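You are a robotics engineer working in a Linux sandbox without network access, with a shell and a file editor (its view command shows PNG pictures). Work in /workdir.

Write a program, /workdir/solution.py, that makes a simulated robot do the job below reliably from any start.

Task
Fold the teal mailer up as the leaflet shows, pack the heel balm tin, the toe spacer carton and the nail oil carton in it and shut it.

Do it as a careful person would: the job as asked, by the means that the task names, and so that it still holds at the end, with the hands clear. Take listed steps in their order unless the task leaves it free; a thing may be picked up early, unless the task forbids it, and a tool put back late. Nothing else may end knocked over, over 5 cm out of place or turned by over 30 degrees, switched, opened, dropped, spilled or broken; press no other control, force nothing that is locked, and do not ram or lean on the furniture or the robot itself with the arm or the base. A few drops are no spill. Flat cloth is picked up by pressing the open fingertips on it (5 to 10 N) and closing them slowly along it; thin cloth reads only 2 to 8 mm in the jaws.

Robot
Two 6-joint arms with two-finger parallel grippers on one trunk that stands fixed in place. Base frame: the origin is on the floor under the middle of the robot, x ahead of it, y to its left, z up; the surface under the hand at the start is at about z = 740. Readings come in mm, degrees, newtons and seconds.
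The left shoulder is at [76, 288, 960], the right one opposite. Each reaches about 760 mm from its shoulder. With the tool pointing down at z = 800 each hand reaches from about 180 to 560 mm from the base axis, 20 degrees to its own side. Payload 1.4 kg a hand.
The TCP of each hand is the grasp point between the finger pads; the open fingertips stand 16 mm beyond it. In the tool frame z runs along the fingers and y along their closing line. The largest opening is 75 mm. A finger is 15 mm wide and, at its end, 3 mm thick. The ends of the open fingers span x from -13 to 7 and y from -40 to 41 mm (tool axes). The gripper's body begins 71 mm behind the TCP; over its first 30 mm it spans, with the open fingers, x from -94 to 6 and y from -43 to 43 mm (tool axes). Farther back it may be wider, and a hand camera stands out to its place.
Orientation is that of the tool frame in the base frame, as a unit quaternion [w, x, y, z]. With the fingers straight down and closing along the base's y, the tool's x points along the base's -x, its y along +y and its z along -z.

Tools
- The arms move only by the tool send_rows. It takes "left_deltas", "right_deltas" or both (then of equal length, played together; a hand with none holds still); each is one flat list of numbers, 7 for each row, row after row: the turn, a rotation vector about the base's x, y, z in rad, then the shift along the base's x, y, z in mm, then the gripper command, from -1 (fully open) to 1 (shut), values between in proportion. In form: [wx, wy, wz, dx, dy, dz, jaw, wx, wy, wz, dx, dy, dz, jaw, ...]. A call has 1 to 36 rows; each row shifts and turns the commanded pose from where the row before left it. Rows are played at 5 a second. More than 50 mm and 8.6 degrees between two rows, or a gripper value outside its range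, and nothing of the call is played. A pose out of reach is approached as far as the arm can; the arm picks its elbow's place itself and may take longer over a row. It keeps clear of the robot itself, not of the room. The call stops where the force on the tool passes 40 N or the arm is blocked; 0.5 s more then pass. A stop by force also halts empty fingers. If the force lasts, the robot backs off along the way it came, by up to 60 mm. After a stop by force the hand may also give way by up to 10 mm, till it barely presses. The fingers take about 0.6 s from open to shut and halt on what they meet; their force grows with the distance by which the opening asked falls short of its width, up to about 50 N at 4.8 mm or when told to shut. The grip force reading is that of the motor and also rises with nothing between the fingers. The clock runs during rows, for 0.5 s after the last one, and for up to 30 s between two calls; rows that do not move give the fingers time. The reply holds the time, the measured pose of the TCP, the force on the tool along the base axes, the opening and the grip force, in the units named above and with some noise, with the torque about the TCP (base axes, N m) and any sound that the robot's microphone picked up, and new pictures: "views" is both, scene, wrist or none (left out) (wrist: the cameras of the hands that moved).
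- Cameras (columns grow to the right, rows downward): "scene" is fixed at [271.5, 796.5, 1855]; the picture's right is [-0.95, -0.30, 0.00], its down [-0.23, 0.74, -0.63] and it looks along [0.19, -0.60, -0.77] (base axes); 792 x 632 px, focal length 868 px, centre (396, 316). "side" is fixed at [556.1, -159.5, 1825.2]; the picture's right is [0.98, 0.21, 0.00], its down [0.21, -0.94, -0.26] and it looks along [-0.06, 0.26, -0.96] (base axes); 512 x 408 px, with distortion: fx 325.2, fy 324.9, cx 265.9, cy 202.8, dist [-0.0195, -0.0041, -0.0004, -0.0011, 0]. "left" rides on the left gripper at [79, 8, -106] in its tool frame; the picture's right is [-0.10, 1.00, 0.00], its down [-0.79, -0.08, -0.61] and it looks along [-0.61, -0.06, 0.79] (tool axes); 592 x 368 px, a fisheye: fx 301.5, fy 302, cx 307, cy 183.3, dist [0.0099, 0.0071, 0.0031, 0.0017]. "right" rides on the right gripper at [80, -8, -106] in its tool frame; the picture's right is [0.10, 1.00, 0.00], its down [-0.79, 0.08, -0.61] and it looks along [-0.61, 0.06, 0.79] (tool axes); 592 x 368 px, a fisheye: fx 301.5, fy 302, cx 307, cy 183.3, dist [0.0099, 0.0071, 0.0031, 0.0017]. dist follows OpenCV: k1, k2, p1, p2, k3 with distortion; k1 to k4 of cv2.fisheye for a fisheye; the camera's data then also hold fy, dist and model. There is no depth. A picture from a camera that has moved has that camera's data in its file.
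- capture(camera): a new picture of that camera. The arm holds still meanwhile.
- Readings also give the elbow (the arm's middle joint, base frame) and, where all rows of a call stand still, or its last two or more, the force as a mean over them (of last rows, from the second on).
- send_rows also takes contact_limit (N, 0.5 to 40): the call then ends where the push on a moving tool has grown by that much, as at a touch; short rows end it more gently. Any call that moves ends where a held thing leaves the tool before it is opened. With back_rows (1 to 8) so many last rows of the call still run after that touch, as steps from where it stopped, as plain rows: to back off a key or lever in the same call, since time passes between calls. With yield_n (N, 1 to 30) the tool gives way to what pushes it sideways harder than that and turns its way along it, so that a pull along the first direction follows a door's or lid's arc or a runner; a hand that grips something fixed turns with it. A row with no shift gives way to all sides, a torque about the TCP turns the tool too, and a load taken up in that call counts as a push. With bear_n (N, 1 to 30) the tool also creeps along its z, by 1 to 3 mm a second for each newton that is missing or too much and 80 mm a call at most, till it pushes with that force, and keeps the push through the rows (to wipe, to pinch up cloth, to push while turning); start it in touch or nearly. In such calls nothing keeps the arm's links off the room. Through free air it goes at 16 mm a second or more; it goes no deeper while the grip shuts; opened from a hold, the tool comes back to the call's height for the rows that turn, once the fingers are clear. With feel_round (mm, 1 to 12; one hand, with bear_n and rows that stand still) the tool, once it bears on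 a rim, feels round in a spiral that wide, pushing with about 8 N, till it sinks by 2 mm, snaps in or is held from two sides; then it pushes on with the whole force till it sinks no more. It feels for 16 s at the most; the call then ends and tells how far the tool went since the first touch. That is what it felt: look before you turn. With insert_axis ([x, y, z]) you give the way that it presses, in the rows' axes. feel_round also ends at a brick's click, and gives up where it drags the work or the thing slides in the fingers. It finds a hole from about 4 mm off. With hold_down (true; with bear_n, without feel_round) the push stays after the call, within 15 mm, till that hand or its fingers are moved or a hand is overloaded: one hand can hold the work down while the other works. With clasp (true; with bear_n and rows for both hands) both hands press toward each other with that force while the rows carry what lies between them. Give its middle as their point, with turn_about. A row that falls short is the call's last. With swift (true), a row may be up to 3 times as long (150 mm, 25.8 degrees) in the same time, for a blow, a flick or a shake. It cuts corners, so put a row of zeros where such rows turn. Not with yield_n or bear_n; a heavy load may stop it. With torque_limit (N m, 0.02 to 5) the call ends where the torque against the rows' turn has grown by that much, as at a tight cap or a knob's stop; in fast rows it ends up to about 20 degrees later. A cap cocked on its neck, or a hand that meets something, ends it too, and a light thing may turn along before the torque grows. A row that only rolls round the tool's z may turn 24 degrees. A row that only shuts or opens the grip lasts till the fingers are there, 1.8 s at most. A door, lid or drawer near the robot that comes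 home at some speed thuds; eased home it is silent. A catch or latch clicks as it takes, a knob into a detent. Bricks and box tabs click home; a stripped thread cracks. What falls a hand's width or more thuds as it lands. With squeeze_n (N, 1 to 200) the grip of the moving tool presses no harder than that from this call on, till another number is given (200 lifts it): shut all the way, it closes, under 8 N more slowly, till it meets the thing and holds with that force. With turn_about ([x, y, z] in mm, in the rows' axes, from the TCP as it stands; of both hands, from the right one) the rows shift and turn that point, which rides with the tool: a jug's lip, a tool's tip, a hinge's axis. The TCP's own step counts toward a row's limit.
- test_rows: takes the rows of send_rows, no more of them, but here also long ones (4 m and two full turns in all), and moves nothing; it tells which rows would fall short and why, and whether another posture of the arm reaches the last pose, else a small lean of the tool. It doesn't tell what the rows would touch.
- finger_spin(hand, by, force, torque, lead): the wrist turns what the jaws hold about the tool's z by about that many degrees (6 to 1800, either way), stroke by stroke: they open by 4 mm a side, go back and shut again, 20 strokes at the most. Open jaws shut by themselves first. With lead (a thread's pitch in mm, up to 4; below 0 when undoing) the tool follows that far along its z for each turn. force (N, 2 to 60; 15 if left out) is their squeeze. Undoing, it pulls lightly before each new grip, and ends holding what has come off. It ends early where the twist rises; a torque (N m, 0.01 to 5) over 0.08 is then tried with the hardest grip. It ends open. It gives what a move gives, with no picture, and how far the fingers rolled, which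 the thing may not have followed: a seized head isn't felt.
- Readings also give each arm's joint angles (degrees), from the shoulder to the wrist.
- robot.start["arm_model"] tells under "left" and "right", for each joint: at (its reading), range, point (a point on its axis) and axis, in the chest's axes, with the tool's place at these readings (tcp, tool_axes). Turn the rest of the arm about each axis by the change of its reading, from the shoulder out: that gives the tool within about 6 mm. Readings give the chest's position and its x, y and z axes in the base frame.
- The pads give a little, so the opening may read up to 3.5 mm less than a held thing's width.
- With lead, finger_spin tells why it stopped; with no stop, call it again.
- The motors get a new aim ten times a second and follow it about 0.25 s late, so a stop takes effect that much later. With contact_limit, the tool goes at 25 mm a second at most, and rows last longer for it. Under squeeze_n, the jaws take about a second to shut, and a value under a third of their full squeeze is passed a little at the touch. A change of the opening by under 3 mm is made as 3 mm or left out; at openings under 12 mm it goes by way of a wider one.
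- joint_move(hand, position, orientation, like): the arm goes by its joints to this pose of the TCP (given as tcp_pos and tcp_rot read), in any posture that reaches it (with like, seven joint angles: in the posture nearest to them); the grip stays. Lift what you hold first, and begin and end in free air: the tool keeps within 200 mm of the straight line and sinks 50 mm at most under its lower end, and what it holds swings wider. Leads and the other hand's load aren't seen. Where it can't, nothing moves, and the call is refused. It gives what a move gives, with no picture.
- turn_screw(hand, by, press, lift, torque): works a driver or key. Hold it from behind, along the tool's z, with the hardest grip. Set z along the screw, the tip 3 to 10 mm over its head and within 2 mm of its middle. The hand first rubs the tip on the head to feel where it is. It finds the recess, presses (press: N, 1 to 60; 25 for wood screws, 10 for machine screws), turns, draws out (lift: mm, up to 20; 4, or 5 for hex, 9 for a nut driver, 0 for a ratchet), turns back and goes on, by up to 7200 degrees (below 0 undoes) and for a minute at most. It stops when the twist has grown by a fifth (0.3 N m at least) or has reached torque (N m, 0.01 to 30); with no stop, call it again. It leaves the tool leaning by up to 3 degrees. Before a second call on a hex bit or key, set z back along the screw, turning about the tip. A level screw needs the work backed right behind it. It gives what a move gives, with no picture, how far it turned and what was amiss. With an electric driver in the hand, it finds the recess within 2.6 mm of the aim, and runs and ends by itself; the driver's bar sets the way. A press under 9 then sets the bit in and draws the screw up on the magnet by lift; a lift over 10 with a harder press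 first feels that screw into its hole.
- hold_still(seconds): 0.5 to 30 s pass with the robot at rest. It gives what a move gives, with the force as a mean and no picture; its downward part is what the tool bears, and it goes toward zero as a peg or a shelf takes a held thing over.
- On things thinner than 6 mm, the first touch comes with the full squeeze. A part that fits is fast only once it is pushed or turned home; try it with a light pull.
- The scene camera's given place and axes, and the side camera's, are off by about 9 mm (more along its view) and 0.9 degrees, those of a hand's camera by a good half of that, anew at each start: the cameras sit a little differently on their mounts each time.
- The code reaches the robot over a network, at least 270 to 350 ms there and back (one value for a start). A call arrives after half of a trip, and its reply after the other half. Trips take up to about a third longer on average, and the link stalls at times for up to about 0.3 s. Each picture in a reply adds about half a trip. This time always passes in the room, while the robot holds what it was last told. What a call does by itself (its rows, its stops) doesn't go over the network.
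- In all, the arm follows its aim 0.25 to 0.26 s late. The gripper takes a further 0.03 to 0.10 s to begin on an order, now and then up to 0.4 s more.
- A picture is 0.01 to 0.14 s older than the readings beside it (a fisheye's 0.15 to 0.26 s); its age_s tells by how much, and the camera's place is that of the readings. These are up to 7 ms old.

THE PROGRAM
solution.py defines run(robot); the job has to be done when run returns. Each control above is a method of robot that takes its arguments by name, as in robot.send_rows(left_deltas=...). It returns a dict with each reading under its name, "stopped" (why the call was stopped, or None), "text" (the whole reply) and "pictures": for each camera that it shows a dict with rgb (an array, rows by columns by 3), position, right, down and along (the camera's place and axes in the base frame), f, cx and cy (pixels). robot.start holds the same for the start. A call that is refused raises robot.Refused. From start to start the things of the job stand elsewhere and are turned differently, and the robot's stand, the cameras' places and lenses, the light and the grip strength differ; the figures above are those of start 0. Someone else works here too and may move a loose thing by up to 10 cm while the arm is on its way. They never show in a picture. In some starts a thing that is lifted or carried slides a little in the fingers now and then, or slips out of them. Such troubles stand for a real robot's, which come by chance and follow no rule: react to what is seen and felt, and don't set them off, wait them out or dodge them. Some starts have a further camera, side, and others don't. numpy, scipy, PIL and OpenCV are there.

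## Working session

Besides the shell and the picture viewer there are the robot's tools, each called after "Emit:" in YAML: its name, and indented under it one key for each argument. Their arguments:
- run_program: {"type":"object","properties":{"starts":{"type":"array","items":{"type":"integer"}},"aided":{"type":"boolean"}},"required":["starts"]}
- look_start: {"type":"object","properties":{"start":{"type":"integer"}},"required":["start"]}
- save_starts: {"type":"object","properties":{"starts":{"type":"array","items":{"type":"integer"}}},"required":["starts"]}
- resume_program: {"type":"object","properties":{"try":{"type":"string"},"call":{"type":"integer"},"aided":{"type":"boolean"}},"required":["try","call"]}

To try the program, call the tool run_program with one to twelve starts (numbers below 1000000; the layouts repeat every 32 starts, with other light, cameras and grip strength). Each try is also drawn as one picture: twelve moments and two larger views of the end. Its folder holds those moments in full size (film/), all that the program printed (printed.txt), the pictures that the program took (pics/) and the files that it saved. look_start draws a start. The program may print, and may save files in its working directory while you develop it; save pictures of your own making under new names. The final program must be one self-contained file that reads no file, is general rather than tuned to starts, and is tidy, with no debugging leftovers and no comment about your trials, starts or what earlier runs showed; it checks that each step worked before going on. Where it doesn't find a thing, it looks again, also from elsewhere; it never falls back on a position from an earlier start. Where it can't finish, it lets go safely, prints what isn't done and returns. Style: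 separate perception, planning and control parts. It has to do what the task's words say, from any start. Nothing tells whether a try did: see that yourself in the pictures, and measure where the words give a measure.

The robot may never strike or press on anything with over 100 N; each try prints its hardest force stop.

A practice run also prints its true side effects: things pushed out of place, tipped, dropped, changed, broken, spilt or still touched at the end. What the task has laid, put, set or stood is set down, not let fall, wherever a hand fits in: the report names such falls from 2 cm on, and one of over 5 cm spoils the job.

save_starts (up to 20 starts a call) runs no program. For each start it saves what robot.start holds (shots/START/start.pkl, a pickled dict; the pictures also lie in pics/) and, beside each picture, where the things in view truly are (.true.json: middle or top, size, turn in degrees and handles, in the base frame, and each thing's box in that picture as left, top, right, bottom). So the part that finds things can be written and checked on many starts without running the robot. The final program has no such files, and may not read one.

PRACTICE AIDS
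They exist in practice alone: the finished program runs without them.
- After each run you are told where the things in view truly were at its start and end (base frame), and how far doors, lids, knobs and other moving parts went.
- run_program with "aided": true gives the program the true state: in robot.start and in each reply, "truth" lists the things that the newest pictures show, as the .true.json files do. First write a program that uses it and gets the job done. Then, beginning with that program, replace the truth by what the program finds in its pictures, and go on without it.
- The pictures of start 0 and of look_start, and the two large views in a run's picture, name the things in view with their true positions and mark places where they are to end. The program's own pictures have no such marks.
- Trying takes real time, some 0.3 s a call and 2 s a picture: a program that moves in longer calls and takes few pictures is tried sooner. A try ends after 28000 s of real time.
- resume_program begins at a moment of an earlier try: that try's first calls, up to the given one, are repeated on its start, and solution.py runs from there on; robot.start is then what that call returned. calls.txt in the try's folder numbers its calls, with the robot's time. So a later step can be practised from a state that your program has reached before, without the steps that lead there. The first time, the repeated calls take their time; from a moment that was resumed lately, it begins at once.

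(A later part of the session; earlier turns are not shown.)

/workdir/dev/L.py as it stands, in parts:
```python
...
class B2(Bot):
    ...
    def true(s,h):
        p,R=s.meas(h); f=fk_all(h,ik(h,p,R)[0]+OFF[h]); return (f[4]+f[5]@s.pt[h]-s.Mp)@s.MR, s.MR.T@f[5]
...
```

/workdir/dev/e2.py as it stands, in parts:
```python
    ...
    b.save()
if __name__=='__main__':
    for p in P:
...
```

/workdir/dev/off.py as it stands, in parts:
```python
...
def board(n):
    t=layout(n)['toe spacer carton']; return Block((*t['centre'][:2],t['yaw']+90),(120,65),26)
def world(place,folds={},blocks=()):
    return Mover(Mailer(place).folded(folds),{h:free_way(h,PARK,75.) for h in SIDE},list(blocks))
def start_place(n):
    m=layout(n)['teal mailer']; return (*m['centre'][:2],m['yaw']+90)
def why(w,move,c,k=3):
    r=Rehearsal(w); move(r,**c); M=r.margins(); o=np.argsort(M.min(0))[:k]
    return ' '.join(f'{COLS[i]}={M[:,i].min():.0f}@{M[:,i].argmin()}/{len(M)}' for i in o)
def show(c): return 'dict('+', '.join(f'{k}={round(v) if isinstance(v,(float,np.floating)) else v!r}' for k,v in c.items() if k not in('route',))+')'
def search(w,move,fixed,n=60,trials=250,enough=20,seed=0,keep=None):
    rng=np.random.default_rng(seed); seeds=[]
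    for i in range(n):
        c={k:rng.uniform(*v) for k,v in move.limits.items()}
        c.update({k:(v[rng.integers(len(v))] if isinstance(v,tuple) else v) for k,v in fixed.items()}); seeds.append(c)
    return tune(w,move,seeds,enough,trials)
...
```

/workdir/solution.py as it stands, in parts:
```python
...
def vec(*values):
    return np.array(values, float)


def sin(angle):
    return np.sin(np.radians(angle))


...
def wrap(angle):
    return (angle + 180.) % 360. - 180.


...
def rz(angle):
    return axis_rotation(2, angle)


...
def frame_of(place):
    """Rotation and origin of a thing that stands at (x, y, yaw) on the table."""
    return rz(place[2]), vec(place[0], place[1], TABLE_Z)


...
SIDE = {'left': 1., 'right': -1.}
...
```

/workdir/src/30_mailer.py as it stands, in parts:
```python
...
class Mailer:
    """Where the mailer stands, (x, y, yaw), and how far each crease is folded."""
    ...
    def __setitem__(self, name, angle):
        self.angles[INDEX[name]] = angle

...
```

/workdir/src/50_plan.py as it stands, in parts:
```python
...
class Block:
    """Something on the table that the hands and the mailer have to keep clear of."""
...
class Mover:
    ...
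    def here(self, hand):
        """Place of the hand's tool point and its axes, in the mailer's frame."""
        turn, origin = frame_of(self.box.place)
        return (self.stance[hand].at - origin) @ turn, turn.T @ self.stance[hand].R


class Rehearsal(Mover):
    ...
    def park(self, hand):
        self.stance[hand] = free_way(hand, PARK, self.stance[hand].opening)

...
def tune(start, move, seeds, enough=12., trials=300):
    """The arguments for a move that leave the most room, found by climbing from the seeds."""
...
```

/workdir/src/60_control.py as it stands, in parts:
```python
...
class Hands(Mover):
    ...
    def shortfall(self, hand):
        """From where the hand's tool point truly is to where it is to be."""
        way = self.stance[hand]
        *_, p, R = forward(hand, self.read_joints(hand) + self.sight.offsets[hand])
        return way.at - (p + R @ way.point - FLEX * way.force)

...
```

View /workdir/start0/pics/000_scene.png

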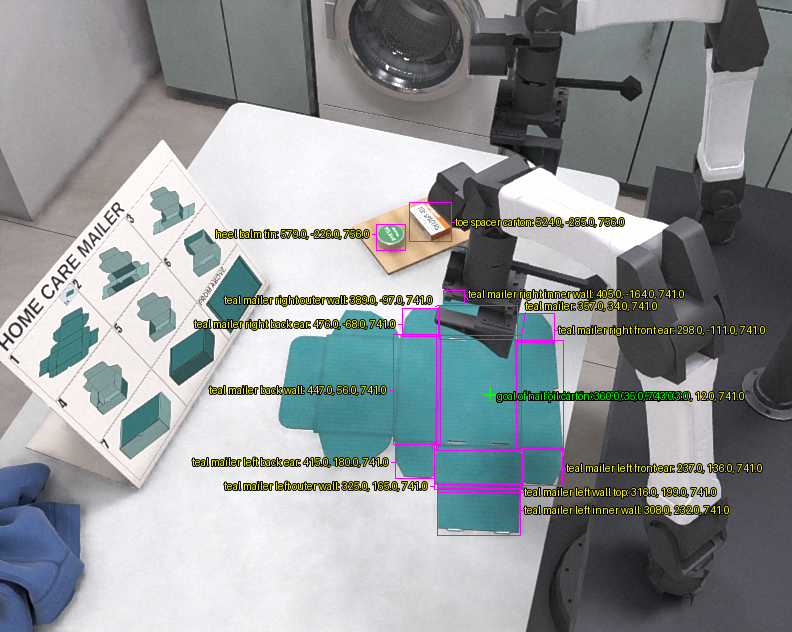

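```bash
cd /workdir && cat dev/off.py dev/fake.py dev/cam.py dev/lay.py dev/mont.py last.sh; ls runs | tail -3; ls runs/014* 
```

```text
"""offline helpers"""
import glob,sys,time,pickle,json
for f in sorted(glob.glob('/workdir/src/[0-8]*.py')): exec(compile(open(f).read(),f,'exec'))
np.set_printoptions(precision=1,suppress=True,linewidth=200)
sys.path.insert(0,'/workdir/dev')
from lay import EDGE,layout
COLS=['Lik','Lbox','Ltab','Lblk','Ltrunk','Rik','Rbox','Rtab','Rblk','Rtrunk','arms']
def board(n):
    t=layout(n)['toe spacer carton']; return Block((*t['centre'][:2],t['yaw']+90),(120,65),26)
def world(place,folds={},blocks=()):
    return Mover(Mailer(place).folded(folds),{h:free_way(h,PARK,75.) for h in SIDE},list(blocks))
def start_place(n):
    m=layout(n)['teal mailer']; return (*m['centre'][:2],m['yaw']+90)
def why(w,move,c,k=3):
    r=Rehearsal(w); move(r,**c); M=r.margins(); o=np.argsort(M.min(0))[:k]
    return ' '.join(f'{COLS[i]}={M[:,i].min():.0f}@{M[:,i].argmin()}/{len(M)}' for i in o)
def show(c): return 'dict('+', '.join(f'{k}={round(v) if isinstance(v,(float,np.floating)) else v!r}' for k,v in c.items() if k not in('route',))+')'
def search(w,move,fixed,n=60,trials=250,enough=20,seed=0,keep=None):
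    rng=np.random.default_rng(seed); seeds=[]
    for i in range(n):
        c={k:rng.uniform(*v) for k,v in move.limits.items()}
        c.update({k:(v[rng.integers(len(v))] if isinstance(v,tuple) else v) for k,v in fixed.items()}); seeds.append(c)
    return tune(w,move,seeds,enough,trials)
def draw(box,hands,az,el,size=(300,270),k=.62,ctr=(0,0,80),label=''):
    f=rz(az)@ry(el)@X; r=rz(az)@-Y; d=np.cross(f,r); im=np.full((size[1],size[0],3),255,np.uint8)
    pr=lambda P:np.round((np.c_[(P-ctr)@r,(P-ctr)@d]*k+np.array(size)/2)*8).astype(np.int32)
    it=[]; Rs,ps=panel_frames(box.angles); T,o=frame_of(box.place)
    for i,pn in enumerate(PANELS):
        P=pn.corners@Rs[i].T+ps[i]; it.append(((P@f).mean()+(1000 if P[:,2].max()<3 else 0),pr(P),(200,200,90)))
    bp=lambda x,y,z:[(a,b,c) for a in x for b in y for c in z]
    lv=((16,-6,3),(0,-20,7),(-20,-48,14),(-30,-62,18),(-45,-94,24),(-62,-94,24))
    for (p,R,w),col in zip(hands,((90,90,230),(240,110,110))):
        parts=[bp((x0,7),(s*w/2,s*(w/2+t0)),(z0,))+bp((x1,7),(s*w/2,s*(w/2+t1)),(z1,)) for s in (1,-1) for (z0,x0,t0),(z1,x1,t1) in zip(lv,lv[1:])]
        parts+=[bp((-94,6),(-43,43),(-62,-85)),[(-44+33*np.cos(a),33*np.sin(a),z) for a in np.arange(8)*np.pi/4 for z in (-85,-200)],bp((-15,),(-6,6),(-128,-140))+bp((75,),(-6,6),(-108,-120)),bp((70,95),(-18,18),(-98,-124))]
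        for P in parts:
            P=(np.array(P,float)@R.T+p-o)@T; it.append(((P@f).mean(),cv2.convexHull(pr(P))[:,0],col))
    for _,poly,col in sorted(it,key=lambda t:-t[0]):
        ov=im.copy(); cv2.fillPoly(ov,[poly],col,cv2.LINE_AA,3); im=cv2.addWeighted(im,.4,ov,.6,0); cv2.polylines(im,[poly],True,(40,40,40),1,cv2.LINE_AA,3)
    cv2.putText(im,label,(2,12),0,.42,(0,0,0),1); return im
def film(w,move,c,idx=None,views=((-90,0),(0,89)),out='/workdir/v/f.png',n=6):
    r=Rehearsal(w); move(r,**c); M=r.margins()
    pl,an=(np.concatenate([s[k] for s in r.samples]) for k in('places','angles')); H={h:[np.concatenate(x) for x in zip(*(s[h] for s in r.samples))] for h in SIDE}
    idx=idx or np.linspace(0,len(pl)-1,n).astype(int)
    cv2.imwrite(out,np.vstack([np.hstack([draw(Mailer(pl[i],an[i]),[(H[h][0][i],H[h][1][i],H[h][2][i]) for h in SIDE],*v,label=f'{i} {COLS[M[i].argmin()]} {M[i].min():.0f}') for i in idx]) for v in views]))
import sys,pickle,os,numpy as np
sys.path.insert(0,'/workdir')
src=open('/workdir/solution.py').read(); G={}; exec(src,G)
exec(open('/workdir/dev/body.py').read(),G)
class Fake:
    class Refused(Exception): pass
    def __init__(s,start):
        s.start=start; s.t=0; s.n=0
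        s.p={h:(np.array(start[h+'_tcp_pos'],float),G['q2R'](start[h+'_tcp_rot'])) for h in G['SIDE']}; s.w={h:start[h+'_width'] for h in G['SIDE']}
    def rep(s):
        r=dict(time_s=s.t,stopped=None,text='',pictures={},truth=[])
        for h,(p,R) in s.p.items():
            q=G['ik'](h,p,R)[0]
            r.update({h+'_tcp_pos':list(p),h+'_tcp_rot':G['R2q'](R),h+'_force':[0,0,0],h+'_width':s.w[h],h+'_joint angles':list(q[:2])+[0]+list(q[2:])})
        return r
    def send_rows(s,left_deltas=None,right_deltas=None,**k):
        D={h:np.reshape(d,(-1,7)) for h,d in (('left',left_deltas),('right',right_deltas)) if d is not None}
        s.n+=1; mg=1e9; mm=(1e9,); mb=1e9
        for i in range(len(list(D.values())[0])):
            for h,d in D.items():
                r=d[i]; assert np.linalg.norm(r[:3])<np.radians(8.6) and np.linalg.norm(r[3:6])<50,('row too long',r)
                s.p[h]=(s.p[h][0]+r[3:6],G['rv'](r[:3])@s.p[h][1]); s.w[h]=(1-r[6])*37.5
                q,m=G['ik'](h,*s.p[h]); mm=min(mm,(m,h,i,tuple(q.round())))
            B={h:G['arm_balls'](h,G['ik'](h,*s.p[h])[0],s.w[h]) for h in s.p}
            mg=min(mg,G['gap'](B['left'],B['right'])); s.t+=.2
            for h in D:
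                b=B[h][:-13]; mb=min(mb,(np.linalg.norm(np.maximum(0,np.c_[b[:,0]-140,b[:,2]-890,830-b[:,2]]),axis=1)-b[:,3]).min())
        s.t+=.85
        if mg<25 or mm[0]<3 or mb<10: print(f'!! call {s.n}: gap {mg:.0f} plate {mb:.0f} margin {mm[0]:.1f}',mm[1],mm[2],np.array(mm[3]))
        return s.rep()
    def capture(s,camera): s.n+=1; return s.rep()
    def hold_still(s,seconds): s.n+=1; s.t+=seconds; return s.rep()
a=sys.argv[1]
if ':' in a:
    d,c=a.split(':'); st=pickle.load(open(f'/workdir/runs/{d}/states.pkl','rb'))[int(c)]; start=pickle.load(open('/workdir/shots/0/start.pkl','rb'))
    for h in st[0]: start[h+'_tcp_pos']=st[0][h][0]; start[h+'_tcp_rot']=G['R2q'](st[0][h][1]); start[h+'_width']=(1-st[1][h])*37.5
else: start=pickle.load(open(f'/workdir/shots/{a}/start.pkl','rb'))
os.chdir('/tmp'); G['QUIET']=True
f=Fake(start); G['run'](f); print('dry run: calls',f.n,'time',round(f.t))
class Cam:
    def __init__(s,P):
        s.rgb=P['rgb']; s.pos=np.array(P['position'],float)
        U,_,V=np.linalg.svd(np.c_[P['right'],P['down'],P['along']]); s.R=U@V
        s.f=np.array([P['f'],P.get('fy',P['f'])]); s.c=np.array([P['cx'],P['cy']]); s.model=P.get('model'); s.k=np.array(P.get('dist',np.zeros(5)))
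    def pix(s,X):
        if s.model=='fisheye':
            r=np.hypot(X[...,0],X[...,1])+1e-9; t=np.arctan2(r,X[...,2]); t2=t*t; k=s.k
            n=X[...,:2]*(t*(1+t2*(k[0]+t2*(k[1]+t2*(k[2]+t2*k[3]))))/r)[...,None]
        else:
            n=X[...,:2]/X[...,2:]
            if s.model:
                k=s.k; x,y=n[...,0],n[...,1]; r2=x*x+y*y; g=1+r2*(k[0]+r2*(k[1]+r2*k[4]))
                n=np.stack([x*g+2*k[2]*x*y+k[3]*(r2+2*x*x),y*g+k[2]*(r2+2*y*y)+2*k[3]*x*y],-1)
        return n*s.f+s.c-0.5
    def proj(s,X): return s.pix((np.asarray(X,float)-s.pos)@s.R)
    def rect(s,o,ex,ey,xr,yr,k):
        a,b=np.meshgrid(np.arange(xr[0],xr[1],1/k),np.arange(yr[0],yr[1],1/k))
        uv=s.proj(np.array(o)+a[...,None]*np.array(ex)+b[...,None]*np.array(ey)).astype(np.float32)
        return cv2.remap(s.rgb,uv[...,0],uv[...,1],cv2.INTER_CUBIC)
def grid(im,xr,yr,k,st=10,lab=20):
    im=im.copy();ov=im.copy()
    for x in range(int(np.ceil(xr[0]/st))*st,xr[1],st):
        X=int((x-xr[0])*k); cv2.line(ov,(X,0),(X,im.shape[0]),(255,255,0),1)
        if x%lab==0: cv2.putText(im,str(x),(X+1,12),0,0.38,(255,0,0),1);cv2.putText(ov,str(x),(X+1,12),0,0.38,(255,0,0),1)
    for y in range(int(np.ceil(yr[0]/st))*st,yr[1],st):
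        Y=int((y-yr[0])*k); cv2.line(ov,(0,Y),(im.shape[1],Y),(255,255,0),1)
        if y%lab==0: cv2.putText(im,str(y),(1,Y-1),0,0.38,(255,0,0),1);cv2.putText(ov,str(y),(1,Y-1),0,0.38,(255,0,0),1)
    return cv2.addWeighted(im,0.75,ov,0.25,0)
def wr(n,im): cv2.imwrite(n,im[...,::-1])
import json,numpy as np
EDGE=[214,238,162,222,298,214,258,218,258,258,162,190,254,254,218,218,210,306,366,250,162,262,366,290,266,266,254,254,198,198,210,214]
def layout(n):
    o={}
    for c in ('scene','side','left','right'):
        t=json.load(open(f'/workdir/shots/{n}/pics/000_{c}.true.json'))
        t=t if isinstance(t,list) else t['things']
        for x in t: o.setdefault(x['name'],x)
    return o
import sys,cv2,numpy as np,glob,os
# mont.py out cols scale files...
out,cols,sc=sys.argv[1],int(sys.argv[2]),float(sys.argv[3])
ims=[]
for f in sys.argv[4:]:
    im=cv2.imread(f); im=cv2.resize(im,None,fx=sc,fy=sc,interpolation=cv2.INTER_AREA if sc<1 else cv2.INTER_CUBIC)
    cv2.putText(im,os.path.basename(f)[:-4],(3,14),0,0.5,(0,0,255),1); ims.append(im)
H=max(i.shape[0] for i in ims);W=max(i.shape[1] for i in ims)
ims=[cv2.copyMakeBorder(i,0,H-i.shape[0],0,W-i.shape[1],0) for i in ims]
while len(ims)%cols: ims.append(np.zeros_like(ims[0]))
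cv2.imwrite(out,np.vstack([np.hstack(ims[i:i+cols]) for i in range(0,len(ims),cols)]))
cd /workdir; D=$(ls -d runs/* | tail -1); echo $D; cat $D/printed.txt
013_start0
014_start0
015_start0
calls.txt
film
film.png
log.pkl
pics
printed.txt
solution.py
states.pkl
```

```bash
cd /workdir && cat dev/model0.py | head -70; python3 -c "
import json
t=json.load(open('shots/0/pics/000_scene.true.json'))
for x in t['things']: print({k:v for k,v in x.items() if k!='box'})
" | cut -c1-260 | head -8
```

```text
T=2.8
def mirror(poly): return [(u,-v) for u,v in poly[::-1]]
def build():
    P={}
    def add(n,par,pt,ax,poly): P[n]=dict(name=n,parent=par,pt=np.array([*pt,0.]),ax=np.array([*ax,0.]),poly=np.array([(u,v,0.) for u,v in poly]))
    add('base',None,(0,0),(0,1),[(-61.5,-103),(61.5,-103),(61.5,103),(-61.5,103)])
    notch=[(-124.7+10*np.sin(a),10*np.cos(a)) for a in np.linspace(0,np.pi,7)]
    add('front','base',(-61.5,0),(0,1),[(-124.7,-99.8),(-61.5,-99.8),(-61.5,99.8),(-124.7,99.8)]+notch)
    add('back','base',(61.5,0),(0,-1),[(61.5,-99.8),(124.7,-99.8),(124.7,99.8),(61.5,99.8)])
    add('lid','back',(124.7,0),(0,-1),[(124.7,-91.8),(244,-91.8),(244,91.8),(124.7,91.8)])
    arc=[(283+18*np.cos(a),69.5+18*np.sin(a)) for a in np.linspace(0,np.pi/2,4)]
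    add('tuck','lid',(244,0),(0,-1),[(244,-87.5)]+mirror(arc)+arc+[(244,87.5)])
    ear=[(64.5,99.8),(122.7,99.8),(120.5,134),(106.5,158),(68,158),(64.5,154)]
    for s,sd in ((1,'L'),(-1,'R')):
        m=(lambda p:p) if s>0 else mirror
        add('fe'+sd,'front',(0,s*99.8),(s,0),m([(-u,v) for u,v in ear[::-1]]))
        add('be'+sd,'back',(0,s*99.8),(s,0),m(ear))
        add('out'+sd,'base',(0,s*103),(s,0),m([(-62.5,103),(62.5,103),(62.5,166.4),(-62.5,166.4)]))
        add('top'+sd,'out'+sd,(0,s*166.4),(s,0),m([(-58.5,166.4),(58.5,166.4),(58.5,173.1),(-58.5,173.1)]))
        add('in'+sd,'top'+sd,(0,s*173.1),(s,0),m([(-58.5,173.1),(58.5,173.1),(55.5,234.7),(-55.5,234.7)]))
        add('wing'+sd,'lid',(0,s*91.8),(s,0),m([(128,91.8),(236,91.8),(218,146.5),(178,146.5),(158,134),(140,119),(130,104)]))
    return P
PAN=build()
def inside(poly,pts):
    x,y=pts[...,0],pts[...,1]; r=np.zeros(x.shape,bool)
    for a,b in zip(poly,np.roll(poly,-1,0)):
        if a[1]!=b[1]: r^=((a[1]>y)!=(b[1]>y))&(x<a[0]+(y-a[1])*(b[0]-a[0])/(b[1]-a[1]))
    return r
def flat_outline(step=6):
    pts=[];nrm=[];tag=[]
    for n,p in PAN.items():
        for k,(a,b) in enumerate(zip(p['poly'],np.roll(p['poly'],-1,0))):
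            d=b-a;l=np.linalg.norm(d);m=max(1,int(l/step));nn=np.array([d[1],-d[0],0])/l
            for t in (np.arange(m)+.5)/m:
                x=a+t*d
                if not any(inside(q['poly'],np.array([x+nn*1,x+nn*7])).any() for q in PAN.values()): pts.append(x);nrm.append(nn);tag.append((n,k))
    return np.array(pts),np.array(nrm),tag
OUT,OUTN,OUTT=flat_outline()
def teal(rgb):
    f=cv2.GaussianBlur(rgb.astype(np.float32),(0,0),0.7)
    return (np.minimum(f[...,1],f[...,2]*1.1)-f[...,0])/(f[...,1]+10)
def samp(im,uv): return cv2.remap(im,uv[...,0].astype(np.float32),uv[...,1].astype(np.float32),cv2.INTER_LINEAR,borderValue=np.nan)
def fit_flat(c,R,p,ranges=(25,15,8,4,3,3)):
    """R,p: mailer frame in camera's world. refine by 6 dof"""
    red=c.rgb[...,0].astype(np.float32); te=teal(c.rgb)
    for w in ranges:
        cp=(c.pos-p)@R
        X=OUT.copy(); X[:,2]=np.where(((cp-OUT)*OUTN).sum(1)>0,-T/2,T/2)
        W=X@R.T+p; uv=c.proj(W); tg=c.proj(W+np.cross([0,0,1],OUTN)@R.T)-uv; n=np.c_[tg[:,1],-tg[:,0]]; n/=np.linalg.norm(n,axis=1)[:,None]
        n*=np.sign(((c.proj(W+OUTN@R.T)-uv)*n).sum(1))[:,None]
        s=np.arange(-w-4,w+4.1,.5); g=uv[:,None]+s[None,:,None]*n[:,None]
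        r=samp(red,g); t=samp(te,g)
        ok=(t[:,:-16]>.25)&(t[:,16:]<.12)&(r[:,16:]>r[:,:-16]+40)
        sc=np.nan_to_num((r[:,10:-6]-r[:,6:-10])*ok)*np.exp(-.5*(s[8:-8]/w)**2)
        j=sc.argmax(1); good=sc.max(1)>12; I=np.arange(len(j))
        seg=np.nan_to_num(r[I[:,None],j[:,None]+8+np.arange(-5,6)]); d=np.maximum(np.diff(seg,axis=1),0)**2
        off=s[j+8]+.5*(d*np.arange(-4.5,5)).sum(1)/(d.sum(1)+1e-6)
        tgt=uv+off[:,None]*n
        for it in range(3):
            def res(x): return ((c.proj(X[good]@(rv(x[:3]/100)@R).T+p+x[3:])-tgt[good])*n[good]).sum(1)
            r0=res(np.zeros(6)); J=np.array([res(e*.01)-r0 for e in np.eye(6)]).T/.01
            wt=1/(1+(r0/max(.6,w/5))**2)
            x=-np.linalg.solve(J.T@(J*wt[:,None])+1e-2*np.eye(6),J.T@(wt*r0)); R=rv(x[:3]/100)@R; p=p+x[3:]
    mm=r0/np.abs(((c.proj(X[good]@R.T+p+OUTN[good]@R.T)-c.proj(X[good]@R.T+p))*n[good]).sum(1))
    return R,p,good,r0,mm
{'name': 'teal mailer', 'centre': [357.0, 34.0, 741.0], 'size': [206.0, 123.0, 3.0], 'yaw': -76.0, 'tilt': 0, 'foot_top_z': [740.0, 743.0]}
{'name': 'heel balm tin', 'centre': [579.0, -226.0, 756.0], 'size': [50.0, 50.0, 17.0], 'yaw': 132.0, 'tilt': 0, 'foot_top_z': [748.0, 765.0]}
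{'name': 'teal mailer inside', 'top': [360.0, 35.0, 743.0], 'size': [162.0, 96.0], 'yaw': -76.0}
{'name': 'toe spacer carton', 'centre': [524.0, -285.0, 756.0], 'size': [76.0, 42.0, 17.0], 'yaw': 137.0, 'tilt': 0, 'foot_top_z': [748.0, 765.0]}
{'name': 'nail oil carton', 'centre': [473.0, -340.0, 757.0], 'size': [84.0, 30.0, 18.0], 'yaw': 142.0, 'tilt': 0, 'foot_top_z': [748.0, 766.0]}
{'name': 'teal mailer front wall', 'centre': [266.0, 12.0, 741.0], 'moves': 'turns', 'axis': [-0.24, 0.97, 0.0], 'pivot': [297.0, 19.0, 741.0], 'now': 0.0, 'shut_open': [90.0, 0.0]}
{'name': 'teal mailer left outer wall', 'centre': [325.0, 165.0, 741.0], 'moves': 'turns', 'axis': [0.97, 0.24, 0.0], 'pivot': [332.0, 134.0, 741.0], 'now': 0.0, 'shut_open': [90.0, 0.0]}
{'name': 'teal mailer left front ear', 'centre': [237.0, 136.0, 741.0], 'handles': [[236.0, 158.0, 741.0]], 'moves': 'turns', 'axis': [0.97, 0.24, 0.0], 'pivot': [242.0, 109.0, 741.0], 'now': -0.0, 'shut_open': [90.0, 0.0]}
```

```bash
cd /workdir && ls runs; head -5 runs/014_start0/calls.txt | cut -c1-200; wc -l runs/*/calls.txt; cat dev/ctl0.py | sed -n 1,90p | cut -c1-220 | grep -n -i -E "resume|states|log|truth" | head -20
```

```text
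003_start0
004_start0
005_start0
006_start0
007_start0
008_start0
009_start0
010_start0
011_start0
012_start0
013_start0
014_start0
015_start0
1 4.5 s send_rows
2 6.9 s send_rows
3 8.7 s send_rows
4 10.8 s send_rows
5 11.2 s capture
  29 runs/003_start0/calls.txt
  25 runs/004_start0/calls.txt
  17 runs/005_start0/calls.txt
  43 runs/006_start0/calls.txt
  51 runs/007_start0/calls.txt
  14 runs/008_start0/calls.txt
  13 runs/009_start0/calls.txt
  18 runs/010_start0/calls.txt
  12 runs/011_start0/calls.txt
  21 runs/012_start0/calls.txt
   6 runs/013_start0/calls.txt
  25 runs/014_start0/calls.txt
 150 runs/015_start0/calls.txt
 424 total
16:        Bot.__init__(s,robot); s.setM(*M); s.states={}; s.calls=0
20:            for k,v in zip(s.KEYS,pickle.load(open(f'/workdir/runs/{state[0]}/states.pkl','rb'))[state[1]]): setattr(s,k,v)
36:        s.calls+=1; s.log.append(s.last); s.states[s.calls]=pickle.loads(pickle.dumps([getattr(s,k) for k in s.KEYS])); pickle.dump(s.states,open('states.pkl','wb'))
39:        f=fk_all(h,qc); c=(f[4],f[5]); r=[*logR(c[1]@s.cmd[h][1].T),*(c[0]-s.cmd[h][0]),s.jaw[h]]; s.cmd[h]=c; return r
45:            w=logR(R1@R0.T); n=max(t.get('n',1),int(np.ceil(np.linalg.norm(p1-p0)/t.get('step',step))),int(np.ceil(np.degrees(np.linalg.norm(w))/ang)),int(np.ceil(np.linalg.norm(F1-F0)/3)))
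71:        print(s.calls,tag,h[0],'at',p,'err',p-s.tgt[h][0],np.degrees(logR(R@s.tgt[h][1].T)),'F',np.array(L[h+'_force'])@s.MR,'w',L[h+'_width'],extra or '')
72:        if L.get('truth') and L.get('pictures'): s.tr(L)
75:        for t in L['truth']:
84:        for t in s.cap(c)['truth']:
```

```bash
cd /workdir && cat shots/*/pics/*.true.json runs/*/pics/*.true.json 2>/dev/null | grep -o '"name": "[^"]*"' | sort | uniq -c; ls runs/014_start0/pics | head -8; python3 - <<'E'
import json,glob
seen={}
for f in glob.glob('shots/0/pics/*.true.json'):
    for x in json.load(open(f))['things']:
        if 'moves' in x: seen[x['name']]=(x['shut_open'],x['axis'])
for k,v in seen.items(): print(k,v)
E
```

```text
    128 "name": "heel balm tin"
    128 "name": "nail oil carton"
     68 "name": "order board"
    128 "name": "teal mailer back wall"
    128 "name": "teal mailer front wall"
    128 "name": "teal mailer inside"
     36 "name": "teal mailer left back ear"
    128 "name": "teal mailer left front ear"
     44 "name": "teal mailer left inner wall"
      4 "name": "teal mailer left lid wing"
    128 "name": "teal mailer left outer wall"
     96 "name": "teal mailer left wall top"
    108 "name": "teal mailer right back ear"
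    128 "name": "teal mailer right front ear"
    120 "name": "teal mailer right inner wall"
     44 "name": "teal mailer right lid wing"
    128 "name": "teal mailer right outer wall"
    120 "name": "teal mailer right wall top"
    128 "name": "teal mailer"
    128 "name": "toe spacer carton"
000_left.json
000_left.png
000_right.json
000_right.png
000_scene.json
000_scene.png
000_side.json
000_side.png
teal mailer front wall ([90.0, 0.0], [-0.24, 0.97, 0.0])
teal mailer left outer wall ([90.0, 0.0], [0.97, 0.24, 0.0])
teal mailer left front ear ([90.0, 0.0], [0.97, 0.24, 0.0])
teal mailer back wall ([90.0, 0.0], [0.24, -0.97, 0.0])
teal mailer left wall top ([90.0, 0.0], [0.97, 0.24, 0.0])
teal mailer left back ear ([90.0, 0.0], [0.97, 0.24, 0.0])
teal mailer left inner wall ([90.0, 0.0], [0.97, 0.24, 0.0])
teal mailer right outer wall ([90.0, 0.0], [-0.97, -0.24, 0.0])
teal mailer right front ear ([90.0, 0.0], [-0.97, -0.24, 0.0])
teal mailer right inner wall ([90.0, 0.0], [-0.97, -0.24, 0.0])
teal mailer right back ear ([90.0, 0.0], [-0.97, -0.24, 0.0])
```

```bash
cd /workdir && cat > dev/harness.py <<'E'
# ---- dev harness (appended to src) ----
import pickle, os, time, traceback, copy
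np.set_printoptions(precision=1,suppress=True,linewidth=200)
TRUTH_NAME={'front':'front wall','back':'back wall','lid':'lid','tuck':'tuck'}
for _f in ('left','right'):
    TRUTH_NAME.update({f'{_f} front ear':f'{_f} front ear',f'{_f} back ear':f'{_f} back ear',f'{_f} outer':f'{_f} outer wall',f'{_f} top':f'{_f} wall top',f'{_f} inner':f'{_f} inner wall',f'{_f} wing':f'{_f} lid wing'})
SHORT={n:''.join(w[0] for w in n.split()).upper() if ' ' in n else n[:2] for n in INDEX}
def truth_of(things):
    T={}
    for t in things: T.setdefault(t['name'],t)
    ang={n:T['teal mailer '+k]['now'] for n,k in TRUTH_NAME.items() if 'teal mailer '+k in T and 'now' in T['teal mailer '+k]}
    for k in T:
        if k.startswith('teal mailer tuck'): ang['tuck']=T[k]['now']
    place=None
    if 'teal mailer' in T:
        m=T['teal mailer']; A=[(0,0)];B=[m['centre'][:2]]
        for k,uv in (('front wall',(-61.5,0)),('back wall',(61.5,0)),('left outer wall',(0,103)),('right outer wall',(0,-103))):
            if 'teal mailer '+k in T: A.append(uv);B.append(T['teal mailer '+k]['pivot'][:2])
        A=np.array(A,float);B=np.array(B,float); yaw=m['yaw']+90.
        if len(A)>=4:
            a=A-A.mean(0);b=B-B.mean(0); y2=np.degrees(np.arctan2((a[:,0]*b[:,1]-a[:,1]*b[:,0]).sum(),(a*b).sum()))
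            yaw=yaw+np.clip(wrap(y2-yaw),-.5,.5)
        c=B.mean(0)-rz(yaw)[:2,:2]@A.mean(0); place=vec(*c,wrap(yaw))
    return place,ang,T
def fmt(ang,all=False): return ' '.join(f'{SHORT[n]}={a:.0f}' for n,a in ang.items() if all or abs(a)>1.5)
class Recorder:
    def __init__(s,robot,first): s.robot=robot; s.start=robot.start; s.calls=first; s.log=[]; s.Refused=robot.Refused; s.truth=[]
    def __getattr__(s,name):
        f=getattr(s.robot,name)
        def g(*a,**k):
            r=f(*a,**k); s.calls+=1
            s.log.append((s.calls,name,k,{x:y for x,y in r.items() if x!='pictures'},list(r.get('pictures',{}))))
            if r.get('pictures'): s.truth=list(r.get('truth',[]))+s.truth
            return r
        return g
class TruthSight:
    def __init__(s): s.offsets={'left':vec(.3,-1.1,1.9,-2.5,.5,2.5),'right':vec(.9,1.5,-2,1.6,2.6,-3.7)}
    def update(s,m,hands):
        m.robot.truth=[]
        for c in ('scene',)+tuple(hands): m.reading=m.robot.capture(camera=c)
        place,ang,T=truth_of(m.robot.truth)
        if place is None: return
        print(f'   [{m.robot.calls}] look: place',place,'was',m.box.place,fmt(ang),'tilt',T['teal mailer'].get('tilt'))
        m.box.place=place
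        for n,a in ang.items(): m.box[n]=a
class DevHands(Hands):
    verbose=True; snap=(); marks=None
    def save(s):
        s.marks[s.robot.calls]=pickle.dumps({k:v for k,v in s.__dict__.items() if k not in('robot','marks','verbose','snap')})
    def note(s,hand,tag):
        T,o=frame_of(s.box.place)
        if s.verbose: print(f'{s.robot.calls} {tag} {hand[0]} at',s.here(hand)[0],'short',s.shortfall(hand)@T,'F',vec(*s.reading[hand+'_force'])@T,'w',s.reading[hand+'_width'])
    def move(s,hand,*ways,**k):
        try: super().move(hand,*ways,**k)
        finally: s.note(hand,'move')
        if s.snap: s.peek(*s.snap)
        s.save()
    def peek(s,*cams):
        s.robot.truth=[]
        for c in cams: s.reading=s.robot.capture(camera=c)
        place,ang,T=truth_of(s.robot.truth)
        if place is not None: print(f'     [{s.robot.calls}] true',place,fmt(ang),'tilt',T['teal mailer'].get('tilt'))
    def travel(s,hand,goal):
        try: super().travel(hand,goal)
        finally: s.note(hand,'travel')
        s.save()
    def look(s,*a,**k):
        super().look(*a,**k); s.save()
def dev_run(robot,script,resume=None,sight=None):
    rec=Recorder(robot,resume[1] if resume else 0)
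    m=DevHands(rec,sight() if sight else TruthSight()); m.marks={}
    if resume:
        d=[x for x in os.listdir('/workdir/runs') if x.startswith(resume[0])][0]
        marks=pickle.load(open(f'/workdir/runs/{d}/marks.pkl','rb'))
        m.marks={k:v for k,v in marks.items() if k<=resume[1]}
        m.__dict__.update(Unp(marks[max(m.marks)]).load()); m.reading=robot.start
    try: script(m)
    except Exception: print(traceback.format_exc()[-700:])
    finally:
        pickle.dump(m.marks,open('marks.pkl','wb')); pickle.dump(rec.log,open('log.pkl','wb')); print('calls',rec.calls,'time',m.reading['time_s'])
import io
class Pk(pickle.Pickler):
    def reducer_override(s,o):
        if not isinstance(o,type) and type(o).__name__ in globals() and globals()[type(o).__name__] is type(o): return (list,(),None,iter([]),None) if False else (dict,([('__cls__',type(o).__name__),('d',o.__dict__)],))
        return NotImplemented
def _dumps(o):
    b=io.BytesIO(); Pk(b).dump(o); return b.getvalue()
def _revive(o):
    if isinstance(o,dict):
        if '__cls__' in o:
            x=object.__new__(globals()[o['__cls__']]); x.__dict__.update(_revive(o['d'])); return x
        return {k:_revive(v) for k,v in o.items()}
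    if isinstance(o,list): return [_revive(v) for v in o]
    return o
class Unp:
    def __init__(s,b): s.b=b
    def load(s): return _revive(pickle.loads(s.b))
DevHands.save=lambda s:s.marks.__setitem__(s.robot.calls,_dumps({k:v for k,v in s.__dict__.items() if k not in('robot','marks','verbose','snap','reading')}))
def do(m,move,seeds,enough=12.,trials=200,**fixed):
    t=time.time(); seeds=[{**s,**fixed} for s in (seeds if isinstance(seeds,list) else [seeds])]
    c,least=tune(m,move,seeds,enough,trials)
    print(f'== {move.__name__} from call {m.robot.calls} room {least:.0f} ({time.time()-t:.1f}s)',{k:round(v) for k,v in c.items() if isinstance(v,(float,int,np.floating))})
    move(m,**c)
E
cat > mk.sh <<'E'
cd /workdir; cat src/[0-8]*.py dev/harness.py dev/$1.py > solution.py
E
cat > dev/fake.py <<'E'
"""dry run: python3 dev/fake.py START"""
import sys,pickle,os,numpy as np
from scipy.spatial.transform import Rotation as Ro
G={'__name__':'sol'}; exec(compile(open('/workdir/solution.py').read(),'solution.py','exec'),G)
class Fake:
    class Refused(Exception): pass
    def __init__(s,start):
        s.start=start; s.t=0; s.n=0; s.m=None
    def rep(s):
        r=dict(time_s=s.t,stopped=None,text='',pictures={},truth=[])
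        for h in G['SIDE']:
            p,R=s.m.commanded[h]; q=Ro.from_matrix(R).as_quat()
            r.update({h+'_tcp_pos':list(p),h+'_tcp_rot':[q[3],*q[:3]],h+'_force':[0,0,0],h+'_width':s.m.stance[h].opening})
        return r
    def send_rows(s,left_deltas=None,right_deltas=None,**k):
        for d in (left_deltas,right_deltas):
            if d is not None:
                d=np.reshape(d,(-1,7)); assert 1<=len(d)<=36 and np.linalg.norm(d[:,:3],axis=1).max()<np.radians(8.6) and np.linalg.norm(d[:,3:6],axis=1).max()<50; n=len(d)
        s.t+=.2*n+.85; return s.rep()
    def capture(s,camera): s.t+=.6; return s.rep()
    def hold_still(s,seconds): s.t+=seconds; return s.rep()
f=Fake(pickle.load(open(f'/workdir/shots/{sys.argv[1]}/start.pkl','rb')))
init=G['DevHands'].__init__
def _init(self,*a): init(self,*a); f.m=self; self.verbose=len(sys.argv)>2
G['DevHands'].__init__=_init; G['DevHands'].check_grip=lambda *a,**k:None; G['DRY']=True
os.chdir('/tmp'); G['run'](f)
E
cat > /tmp/s1.py <<'E'
exec(open('/workdir/dev/off.py').read())
n=0; p0=vec(*start_place(n)); print(p0, board(n).place)
w=world(p0,blocks=[board(n)])
t=time.time()
for hand in('left',):
  for cam in (1,-1):
    c,l=search(w,pry_up,dict(hand=hand,name='front',camera=cam,tilt=35),n=10,trials=60); print(show(c),round(l),why(w,pry_up,c))
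def route(a,b,bulge=0,n=6):
    return [a+(b-a)*s+vec(0,bulge*np.sin(np.pi*s),0) for s in np.arange(1,n+1)/n]
w=world(p0,{'front':12},blocks=[board(n)])
for cam in (1,-1):
    c,l=search(w,carry,dict(hand='left',camera=cam,route=[route(p0,vec(390,120,90),60)][0]),n=15,trials=80); print(show(c),round(l),why(w,carry,c))
w=world((390,120,90),{'front':44},blocks=[board(n)])
for hand in SIDE:
  for cam in (1,-1):
    c,l=search(w,set_front_wall,dict(hand=hand,camera=cam,angle=150.),n=15,trials=80); print(show(c),round(l),why(w,set_front_wall,c))
print(time.time()-t)
E
python3 /tmp/s1.py
```

```text
[357.  34.  14.] [ 524. -285.  227.]
dict(lean=3, along=-63, hand='left', name='front', camera=1, tilt=35) 19 Lbox=19@7/13 Lik=21@7/13 Ltrunk=24@0/13
dict(lean=-35, along=75, hand='left', name='front', camera=-1, tilt=35) -35 Lik=-35@0/13 Ltrunk=-31@2/13 Ltab=-25@2/13
dict(lean=11, along=-70, tilt=15, hand='left', camera=1) -2 Ltrunk=-2@0/23 Lik=4@22/23 Lbox=24@11/23
dict(lean=32, along=70, tilt=31, hand='left', camera=-1) -121 Lik=-121@14/24 Ltrunk=-46@2/24 Ltab=4@4/24
dict(lean=4, along=49, tilt=20, hand='left', camera=1, angle=150) 13 Lbox=13@16/25 Ltab=16@16/25 Rik=26@0/25
dict(lean=-22, along=19, tilt=43, hand='left', camera=-1, angle=150) -31 Ltrunk=-31@17/26 Lik=-30@20/26 Lbox=-7@17/26
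dict(lean=30, along=50, tilt=45, hand='right', camera=1, angle=150) -95 Rik=-95@18/27 Rbox=6@4/27 Rtab=10@18/27
dict(lean=-30, along=-7, tilt=45, hand='right', camera=-1, angle=150) -56 Rik=-56@18/27 Rbox=-18@11/27 Rtab=-12@18/27
12.713818550109863
```

```bash
cd /workdir && cat > /tmp/s1.py <<'E'
exec(open('/workdir/dev/off.py').read())
n=0
w=world((390,120,90),{'front':90},blocks=[board(n)])
t=time.time()
for cam in (1,-1):
  for sd in (0,1):
    c,l=search(w,set_back_wall,dict(camera=cam,angle=152.),n=100,trials=300,seed=sd,enough=14); print(show(c),round(l),why(w,set_back_wall,c))
print(time.time()-t)
E
python3 /tmp/s1.py
cat > dev/t1.py <<'E'
def route(a,b,bulge=0,n=6):
    return [a+(b-a)*s+vec(0,bulge*np.sin(np.pi*s),0) for s in np.arange(1,n+1)/n]
def script(m):
    m.box=Mailer((357,34,14)); m.blocks=[Block((524,-285,227),(120,65),26)]
    m.park('right'); m.park('left'); m.look('left')
    m.snap=('scene',)
    do(m,pry_up,dict(lean=3, along=-50, hand='left', name='front', camera=1, tilt=38))
    m.look('left')
    do(m,carry,dict(lean=11, along=-60, tilt=15, hand='left', camera=1),route=route(m.box.place,vec(390,120,90),60),enough=4)
    m.look('left')
    do(m,set_front_wall,dict(lean=4, along=49, tilt=20, hand='left', camera=1, angle=150))
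    m.look('left')
def run(robot): dev_run(robot,script)
E
sh mk.sh t1; python3 dev/fake.py 0
```

```text
dict(lean=45, hold_u=27, hold_v=64, hold_lean_u=-23, hold_lean_v=11, hold_camera=82, mid_u=50, mid_v=23, mid_camera=241, end_u=19, end_v=32, end_camera=-99, camera=1, angle=152) -105 Lik=-105@10/84 arms=-35@48/84 Rbox=-35@48/84
dict(lean=45, hold_u=2, hold_v=66, hold_lean_u=-15, hold_lean_v=-18, hold_camera=-96, mid_u=50, mid_v=40, mid_camera=245, end_u=-20, end_v=46, end_camera=-126, camera=1, angle=152) -105 Lik=-105@10/91 arms=-54@47/91 Ltrunk=-43@64/91
dict(lean=10, hold_u=5, hold_v=56, hold_lean_u=-42, hold_lean_v=-27, hold_camera=149, mid_u=26, mid_v=-31, mid_camera=177, end_u=41, end_v=-2, end_camera=-53, camera=-1, angle=152) -21 Ltrunk=-21@13/69 Rbox=-18@39/69 arms=-14@38/69
dict(lean=10, hold_u=36, hold_v=41, hold_lean_u=-43, hold_lean_v=-24, hold_camera=257, mid_u=41, mid_v=-23, mid_camera=149, end_u=-1, end_v=14, end_camera=166, camera=-1, angle=152) -21 Ltrunk=-21@13/48 Rbox=-17@37/48 Rik=-16@38/48
68.19405484199524
== pry_up from call 4 room 17 (0.0s) {'lean': 3, 'along': -50, 'camera': 1, 'tilt': 38}
== carry from call 17 room 0 (0.9s) {'lean': 13, 'along': -70, 'tilt': 15, 'camera': 1}
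== set_front_wall from call 34 room 13 (0.0s) {'lean': 4, 'along': 49, 'tilt': 20, 'camera': 1, 'angle': 150}
calls 49 time 75.8
```

Emit:
run_program:
  starts: [0]
  aided: true

```text
start 0: the program crashed; ended at 16 s after 11 calls; force stops 0; side effects: parcel is still touched; parcel front is still touched; picture: runs/016_start0/film.png
truly, at the start (base frame, mm): teal mailer middle [357.0, 34.0, 741.0], turned -76.0 degrees; heel balm tin middle [579.0, -226.0, 756.0], turned 132.0 degrees; teal mailer inside top [360.0, 35.0, 743.0], turned -76.0 degrees; toe spacer carton middle [524.0, -285.0, 756.0], turned 137.0 degrees; nail oil carton middle [473.0, -340.0, 757.0], turned 142.0 degrees; teal mailer front wall middle [266.0, 12.0, 741.0], turned to 0.0 degrees (shut 90.0, open 0.0); teal mailer left outer wall middle [325.0, 165.0, 741.0], turned to 0.0 degrees (shut 90.0, open 0.0); teal mailer left front ear middle [237.0, 136.0, 741.0], turned to -0.0 degrees (shut 90.0, open 0.0); teal mailer back wall middle [447.0, 56.0, 741.0], turned to -0.0 degrees (shut 90.0, open 0.0); teal mailer left wall top middle [316.0, 199.0, 741.0], turned to 0.0 degrees (shut 90.0, open 0.0); teal mailer left back ear middle [415.0, 180.0, 741.0], turned to 0.0 degrees (shut 90.0, open 0.0); teal mailer left inner wall middle [308.0, 232.0, 741.0], turned to 0.0 degrees (shut 90.0, open 0.0); teal mailer right outer wall middle [389.0, -97.0, 741.0], turned to 0.0 degrees (shut 90.0, open 0.0); teal mailer right front ear middle [298.0, -111.0, 741.0], turned to -0.0 degrees (shut 90.0, open 0.0); teal mailer right inner wall middle [405.0, -164.0, 741.0], turned to 0.0 degrees (shut 90.0, open 0.0); teal mailer right back ear middle [476.0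, -68.0, 741.0], turned to 0.0 degrees (shut 90.0, open 0.0)
truly, at the end (base frame, mm): teal mailer middle [353.0, 33.0, 742.0], turned -77.0 degrees; heel balm tin middle [579.0, -226.0, 756.0], turned 132.0 degrees; teal mailer inside top [356.0, 34.0, 743.0], turned -77.0 degrees; toe spacer carton middle [524.0, -285.0, 756.0], turned 137.0 degrees; nail oil carton middle [473.0, -340.0, 757.0], turned 142.0 degrees; teal mailer front wall middle [262.0, 11.0, 742.0], turned to 0.0 degrees (shut 90.0, open 0.0); teal mailer right front ear middle [293.0, -113.0, 742.0], turned to 0.0 degrees (shut 90.0, open 0.0); teal mailer right outer wall middle [384.0, -99.0, 742.0], turned to 0.0 degrees (shut 90.0, open 0.0); teal mailer right wall top middle [392.0, -133.0, 742.0], turned to -0.0 degrees (shut 90.0, open 0.0); teal mailer left front ear middle [234.0, 135.0, 742.0], turned to 0.0 degrees (shut 90.0, open 0.0); teal mailer right inner wall middle [400.0, -166.0, 742.0], turned to -0.0 degrees (shut 90.0, open 0.0); teal mailer back wall middle [443.0, 54.0, 742.0], turned to -0.0 degrees (shut 90.0, open 0.0); teal mailer left outer wall middle [321.0, 164.0, 742.0], turned to 0.0 degrees (shut 90.0, open 0.0); teal mailer right back ear middle [471.0, -70.0, 742.0], turned to 0.0 degrees (shut 90.0, open 0.0); teal mailer left wall top middle [313.0, 198.0, 742.0], turned to -0.0 degrees (shut 90.0, open 0.0); teal mailer left back ear middle [412.0, 178.0, 742.0], turned to 0.0 degrees (shut 90.0, open 0.0)
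truly, parts that move: teal mailer front wall turns from 90 (shut) to 0 (open) degrees: 0 at the start, 0 to 0 on the way, 0 at the end; teal mailer left outer wall turns from 90 (shut) to 0 (open) degrees: 0 at the start, 0 to 0 on the way, 0 at the end; teal mailer left front ear turns from 90 (shut) to 0 (open) degrees: -0 at the start, -0 to -0 on the way, 0 at the end; teal mailer back wall turns from 90 (shut) to 0 (open) degrees: -0 at the start, -0 to -0 on the way, -0 at the end; teal mailer left wall top turns from 90 (shut) to 0 (open) degrees: 0 at the start, 0 to 0 on the way, -0 at the end; teal mailer left back ear turns from 90 (shut) to 0 (open) degrees: 0 at the start, 0 to 0 on the way, 0 at the end; teal mailer left inner wall turns from 90 (shut) to 0 (open) degrees: 0 at the start, 0 to 0 on the way, 0 at the end; teal mailer right outer wall turns from 90 (shut) to 0 (open) degrees: 0 at the start, 0 to 0 on the way, 0 at the end
1 travel r at [-169.4 -362.9  222.3] short [ 0.2  2.  -1.1] F [ 2.5 -0.3  1.2] w 75.0
2 travel l at [  4.4 333.9 222.3] short [ 0.8  0.6 -1.7] F [ 2.2 -0.4  1.3] w 75.0
   [4] look: place [356.7  34.   14. ] was [357.  34.  14.]  tilt 0
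== pry_up from call 4 room 17 (0.0s) {'lean': 3, 'along': -50, 'camera': 1, 'tilt': 38}
5 travel l at [-54.5 -50.   37.8] short [ 1.  -0.5 -1.7] F [-0.9  3.   0. ] w 75.0
   [7] look: place [356.6  34.   13.9] was [356.7  34.   14. ]  tilt 0
8 move l at [-54.5 -50.    2.8] short [ 6.  -0.4 -6.2] F [ 1.2  0.2 20.4] w 74.8
     [9] true [356.6  34.   13.9]  tilt 0
10 move l at [-54.5 -50.    2.8] short [ 5.  -1.3 -6.2] F [-1.9 -0.1 20.8] w 64.2
     [11] true [352.8  32.6  13.5]  tilt 0
eback (most recent call last):
  File "solution.py", line 1044, in dev_run
    try: script(m)
         ~~~~~~^^^
  File "solution.py", line 1077, in script
    do(m,pry_up,dict(lean=3, along=-50, hand='left', name='front', camera=1, tilt=38))
    ~~^^^^^^^^^^^^^^^^^^^^^^^^^^^^^^^^^^^^^^^^^^^^^^^^^^^^^^^^^^^^^^^^^^^^^^^^^^^^^^^^
  File "solution.py", line 1070, in do
    move(m,**c)
    ~~~~^^^^^^^
  File "solution.py", line 690, in pry_up
    m.check_grip(hand, fork.length - 8., OPEN - 2.)
    ~~~~~~~~~~~~^^^^^^^^^^^^^^^^^^^^^^^^^^^^^^^^^^^
  File "solution.py", line 959, in check_grip
    width = self.reading[hand + '_width']
            ~~~~~~~~~~~~^^^^^^^^^^^^^^^^^
KeyError: 'left_width'

Traceback (most recent call last):
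  File "solution.py", line 1083, in run
    def run(robot): dev_run(robot,script)
                    ~~~~~~~^^^^^^^^^^^^^^
  File "solution.py", line 1047, in dev_run
    pickle.dump(m.marks,open('marks.pkl','wb')); pickle.dump(rec.log,open('log.pkl','wb')); print('calls',rec.calls,'time',m.reading['time_s'])
                                                                                                                           ~~~~~~~~~^^^^^^^^^^
KeyError: 'time_s'
```

```bash
cd /workdir && sed -i 's/m.reading=m.robot.capture(camera=c)/m.robot.capture(camera=c)/; s/s.reading=s.robot.capture(camera=c)/s.robot.capture(camera=c)/' dev/harness.py && sh mk.sh t1
```

```text
(no output)
```

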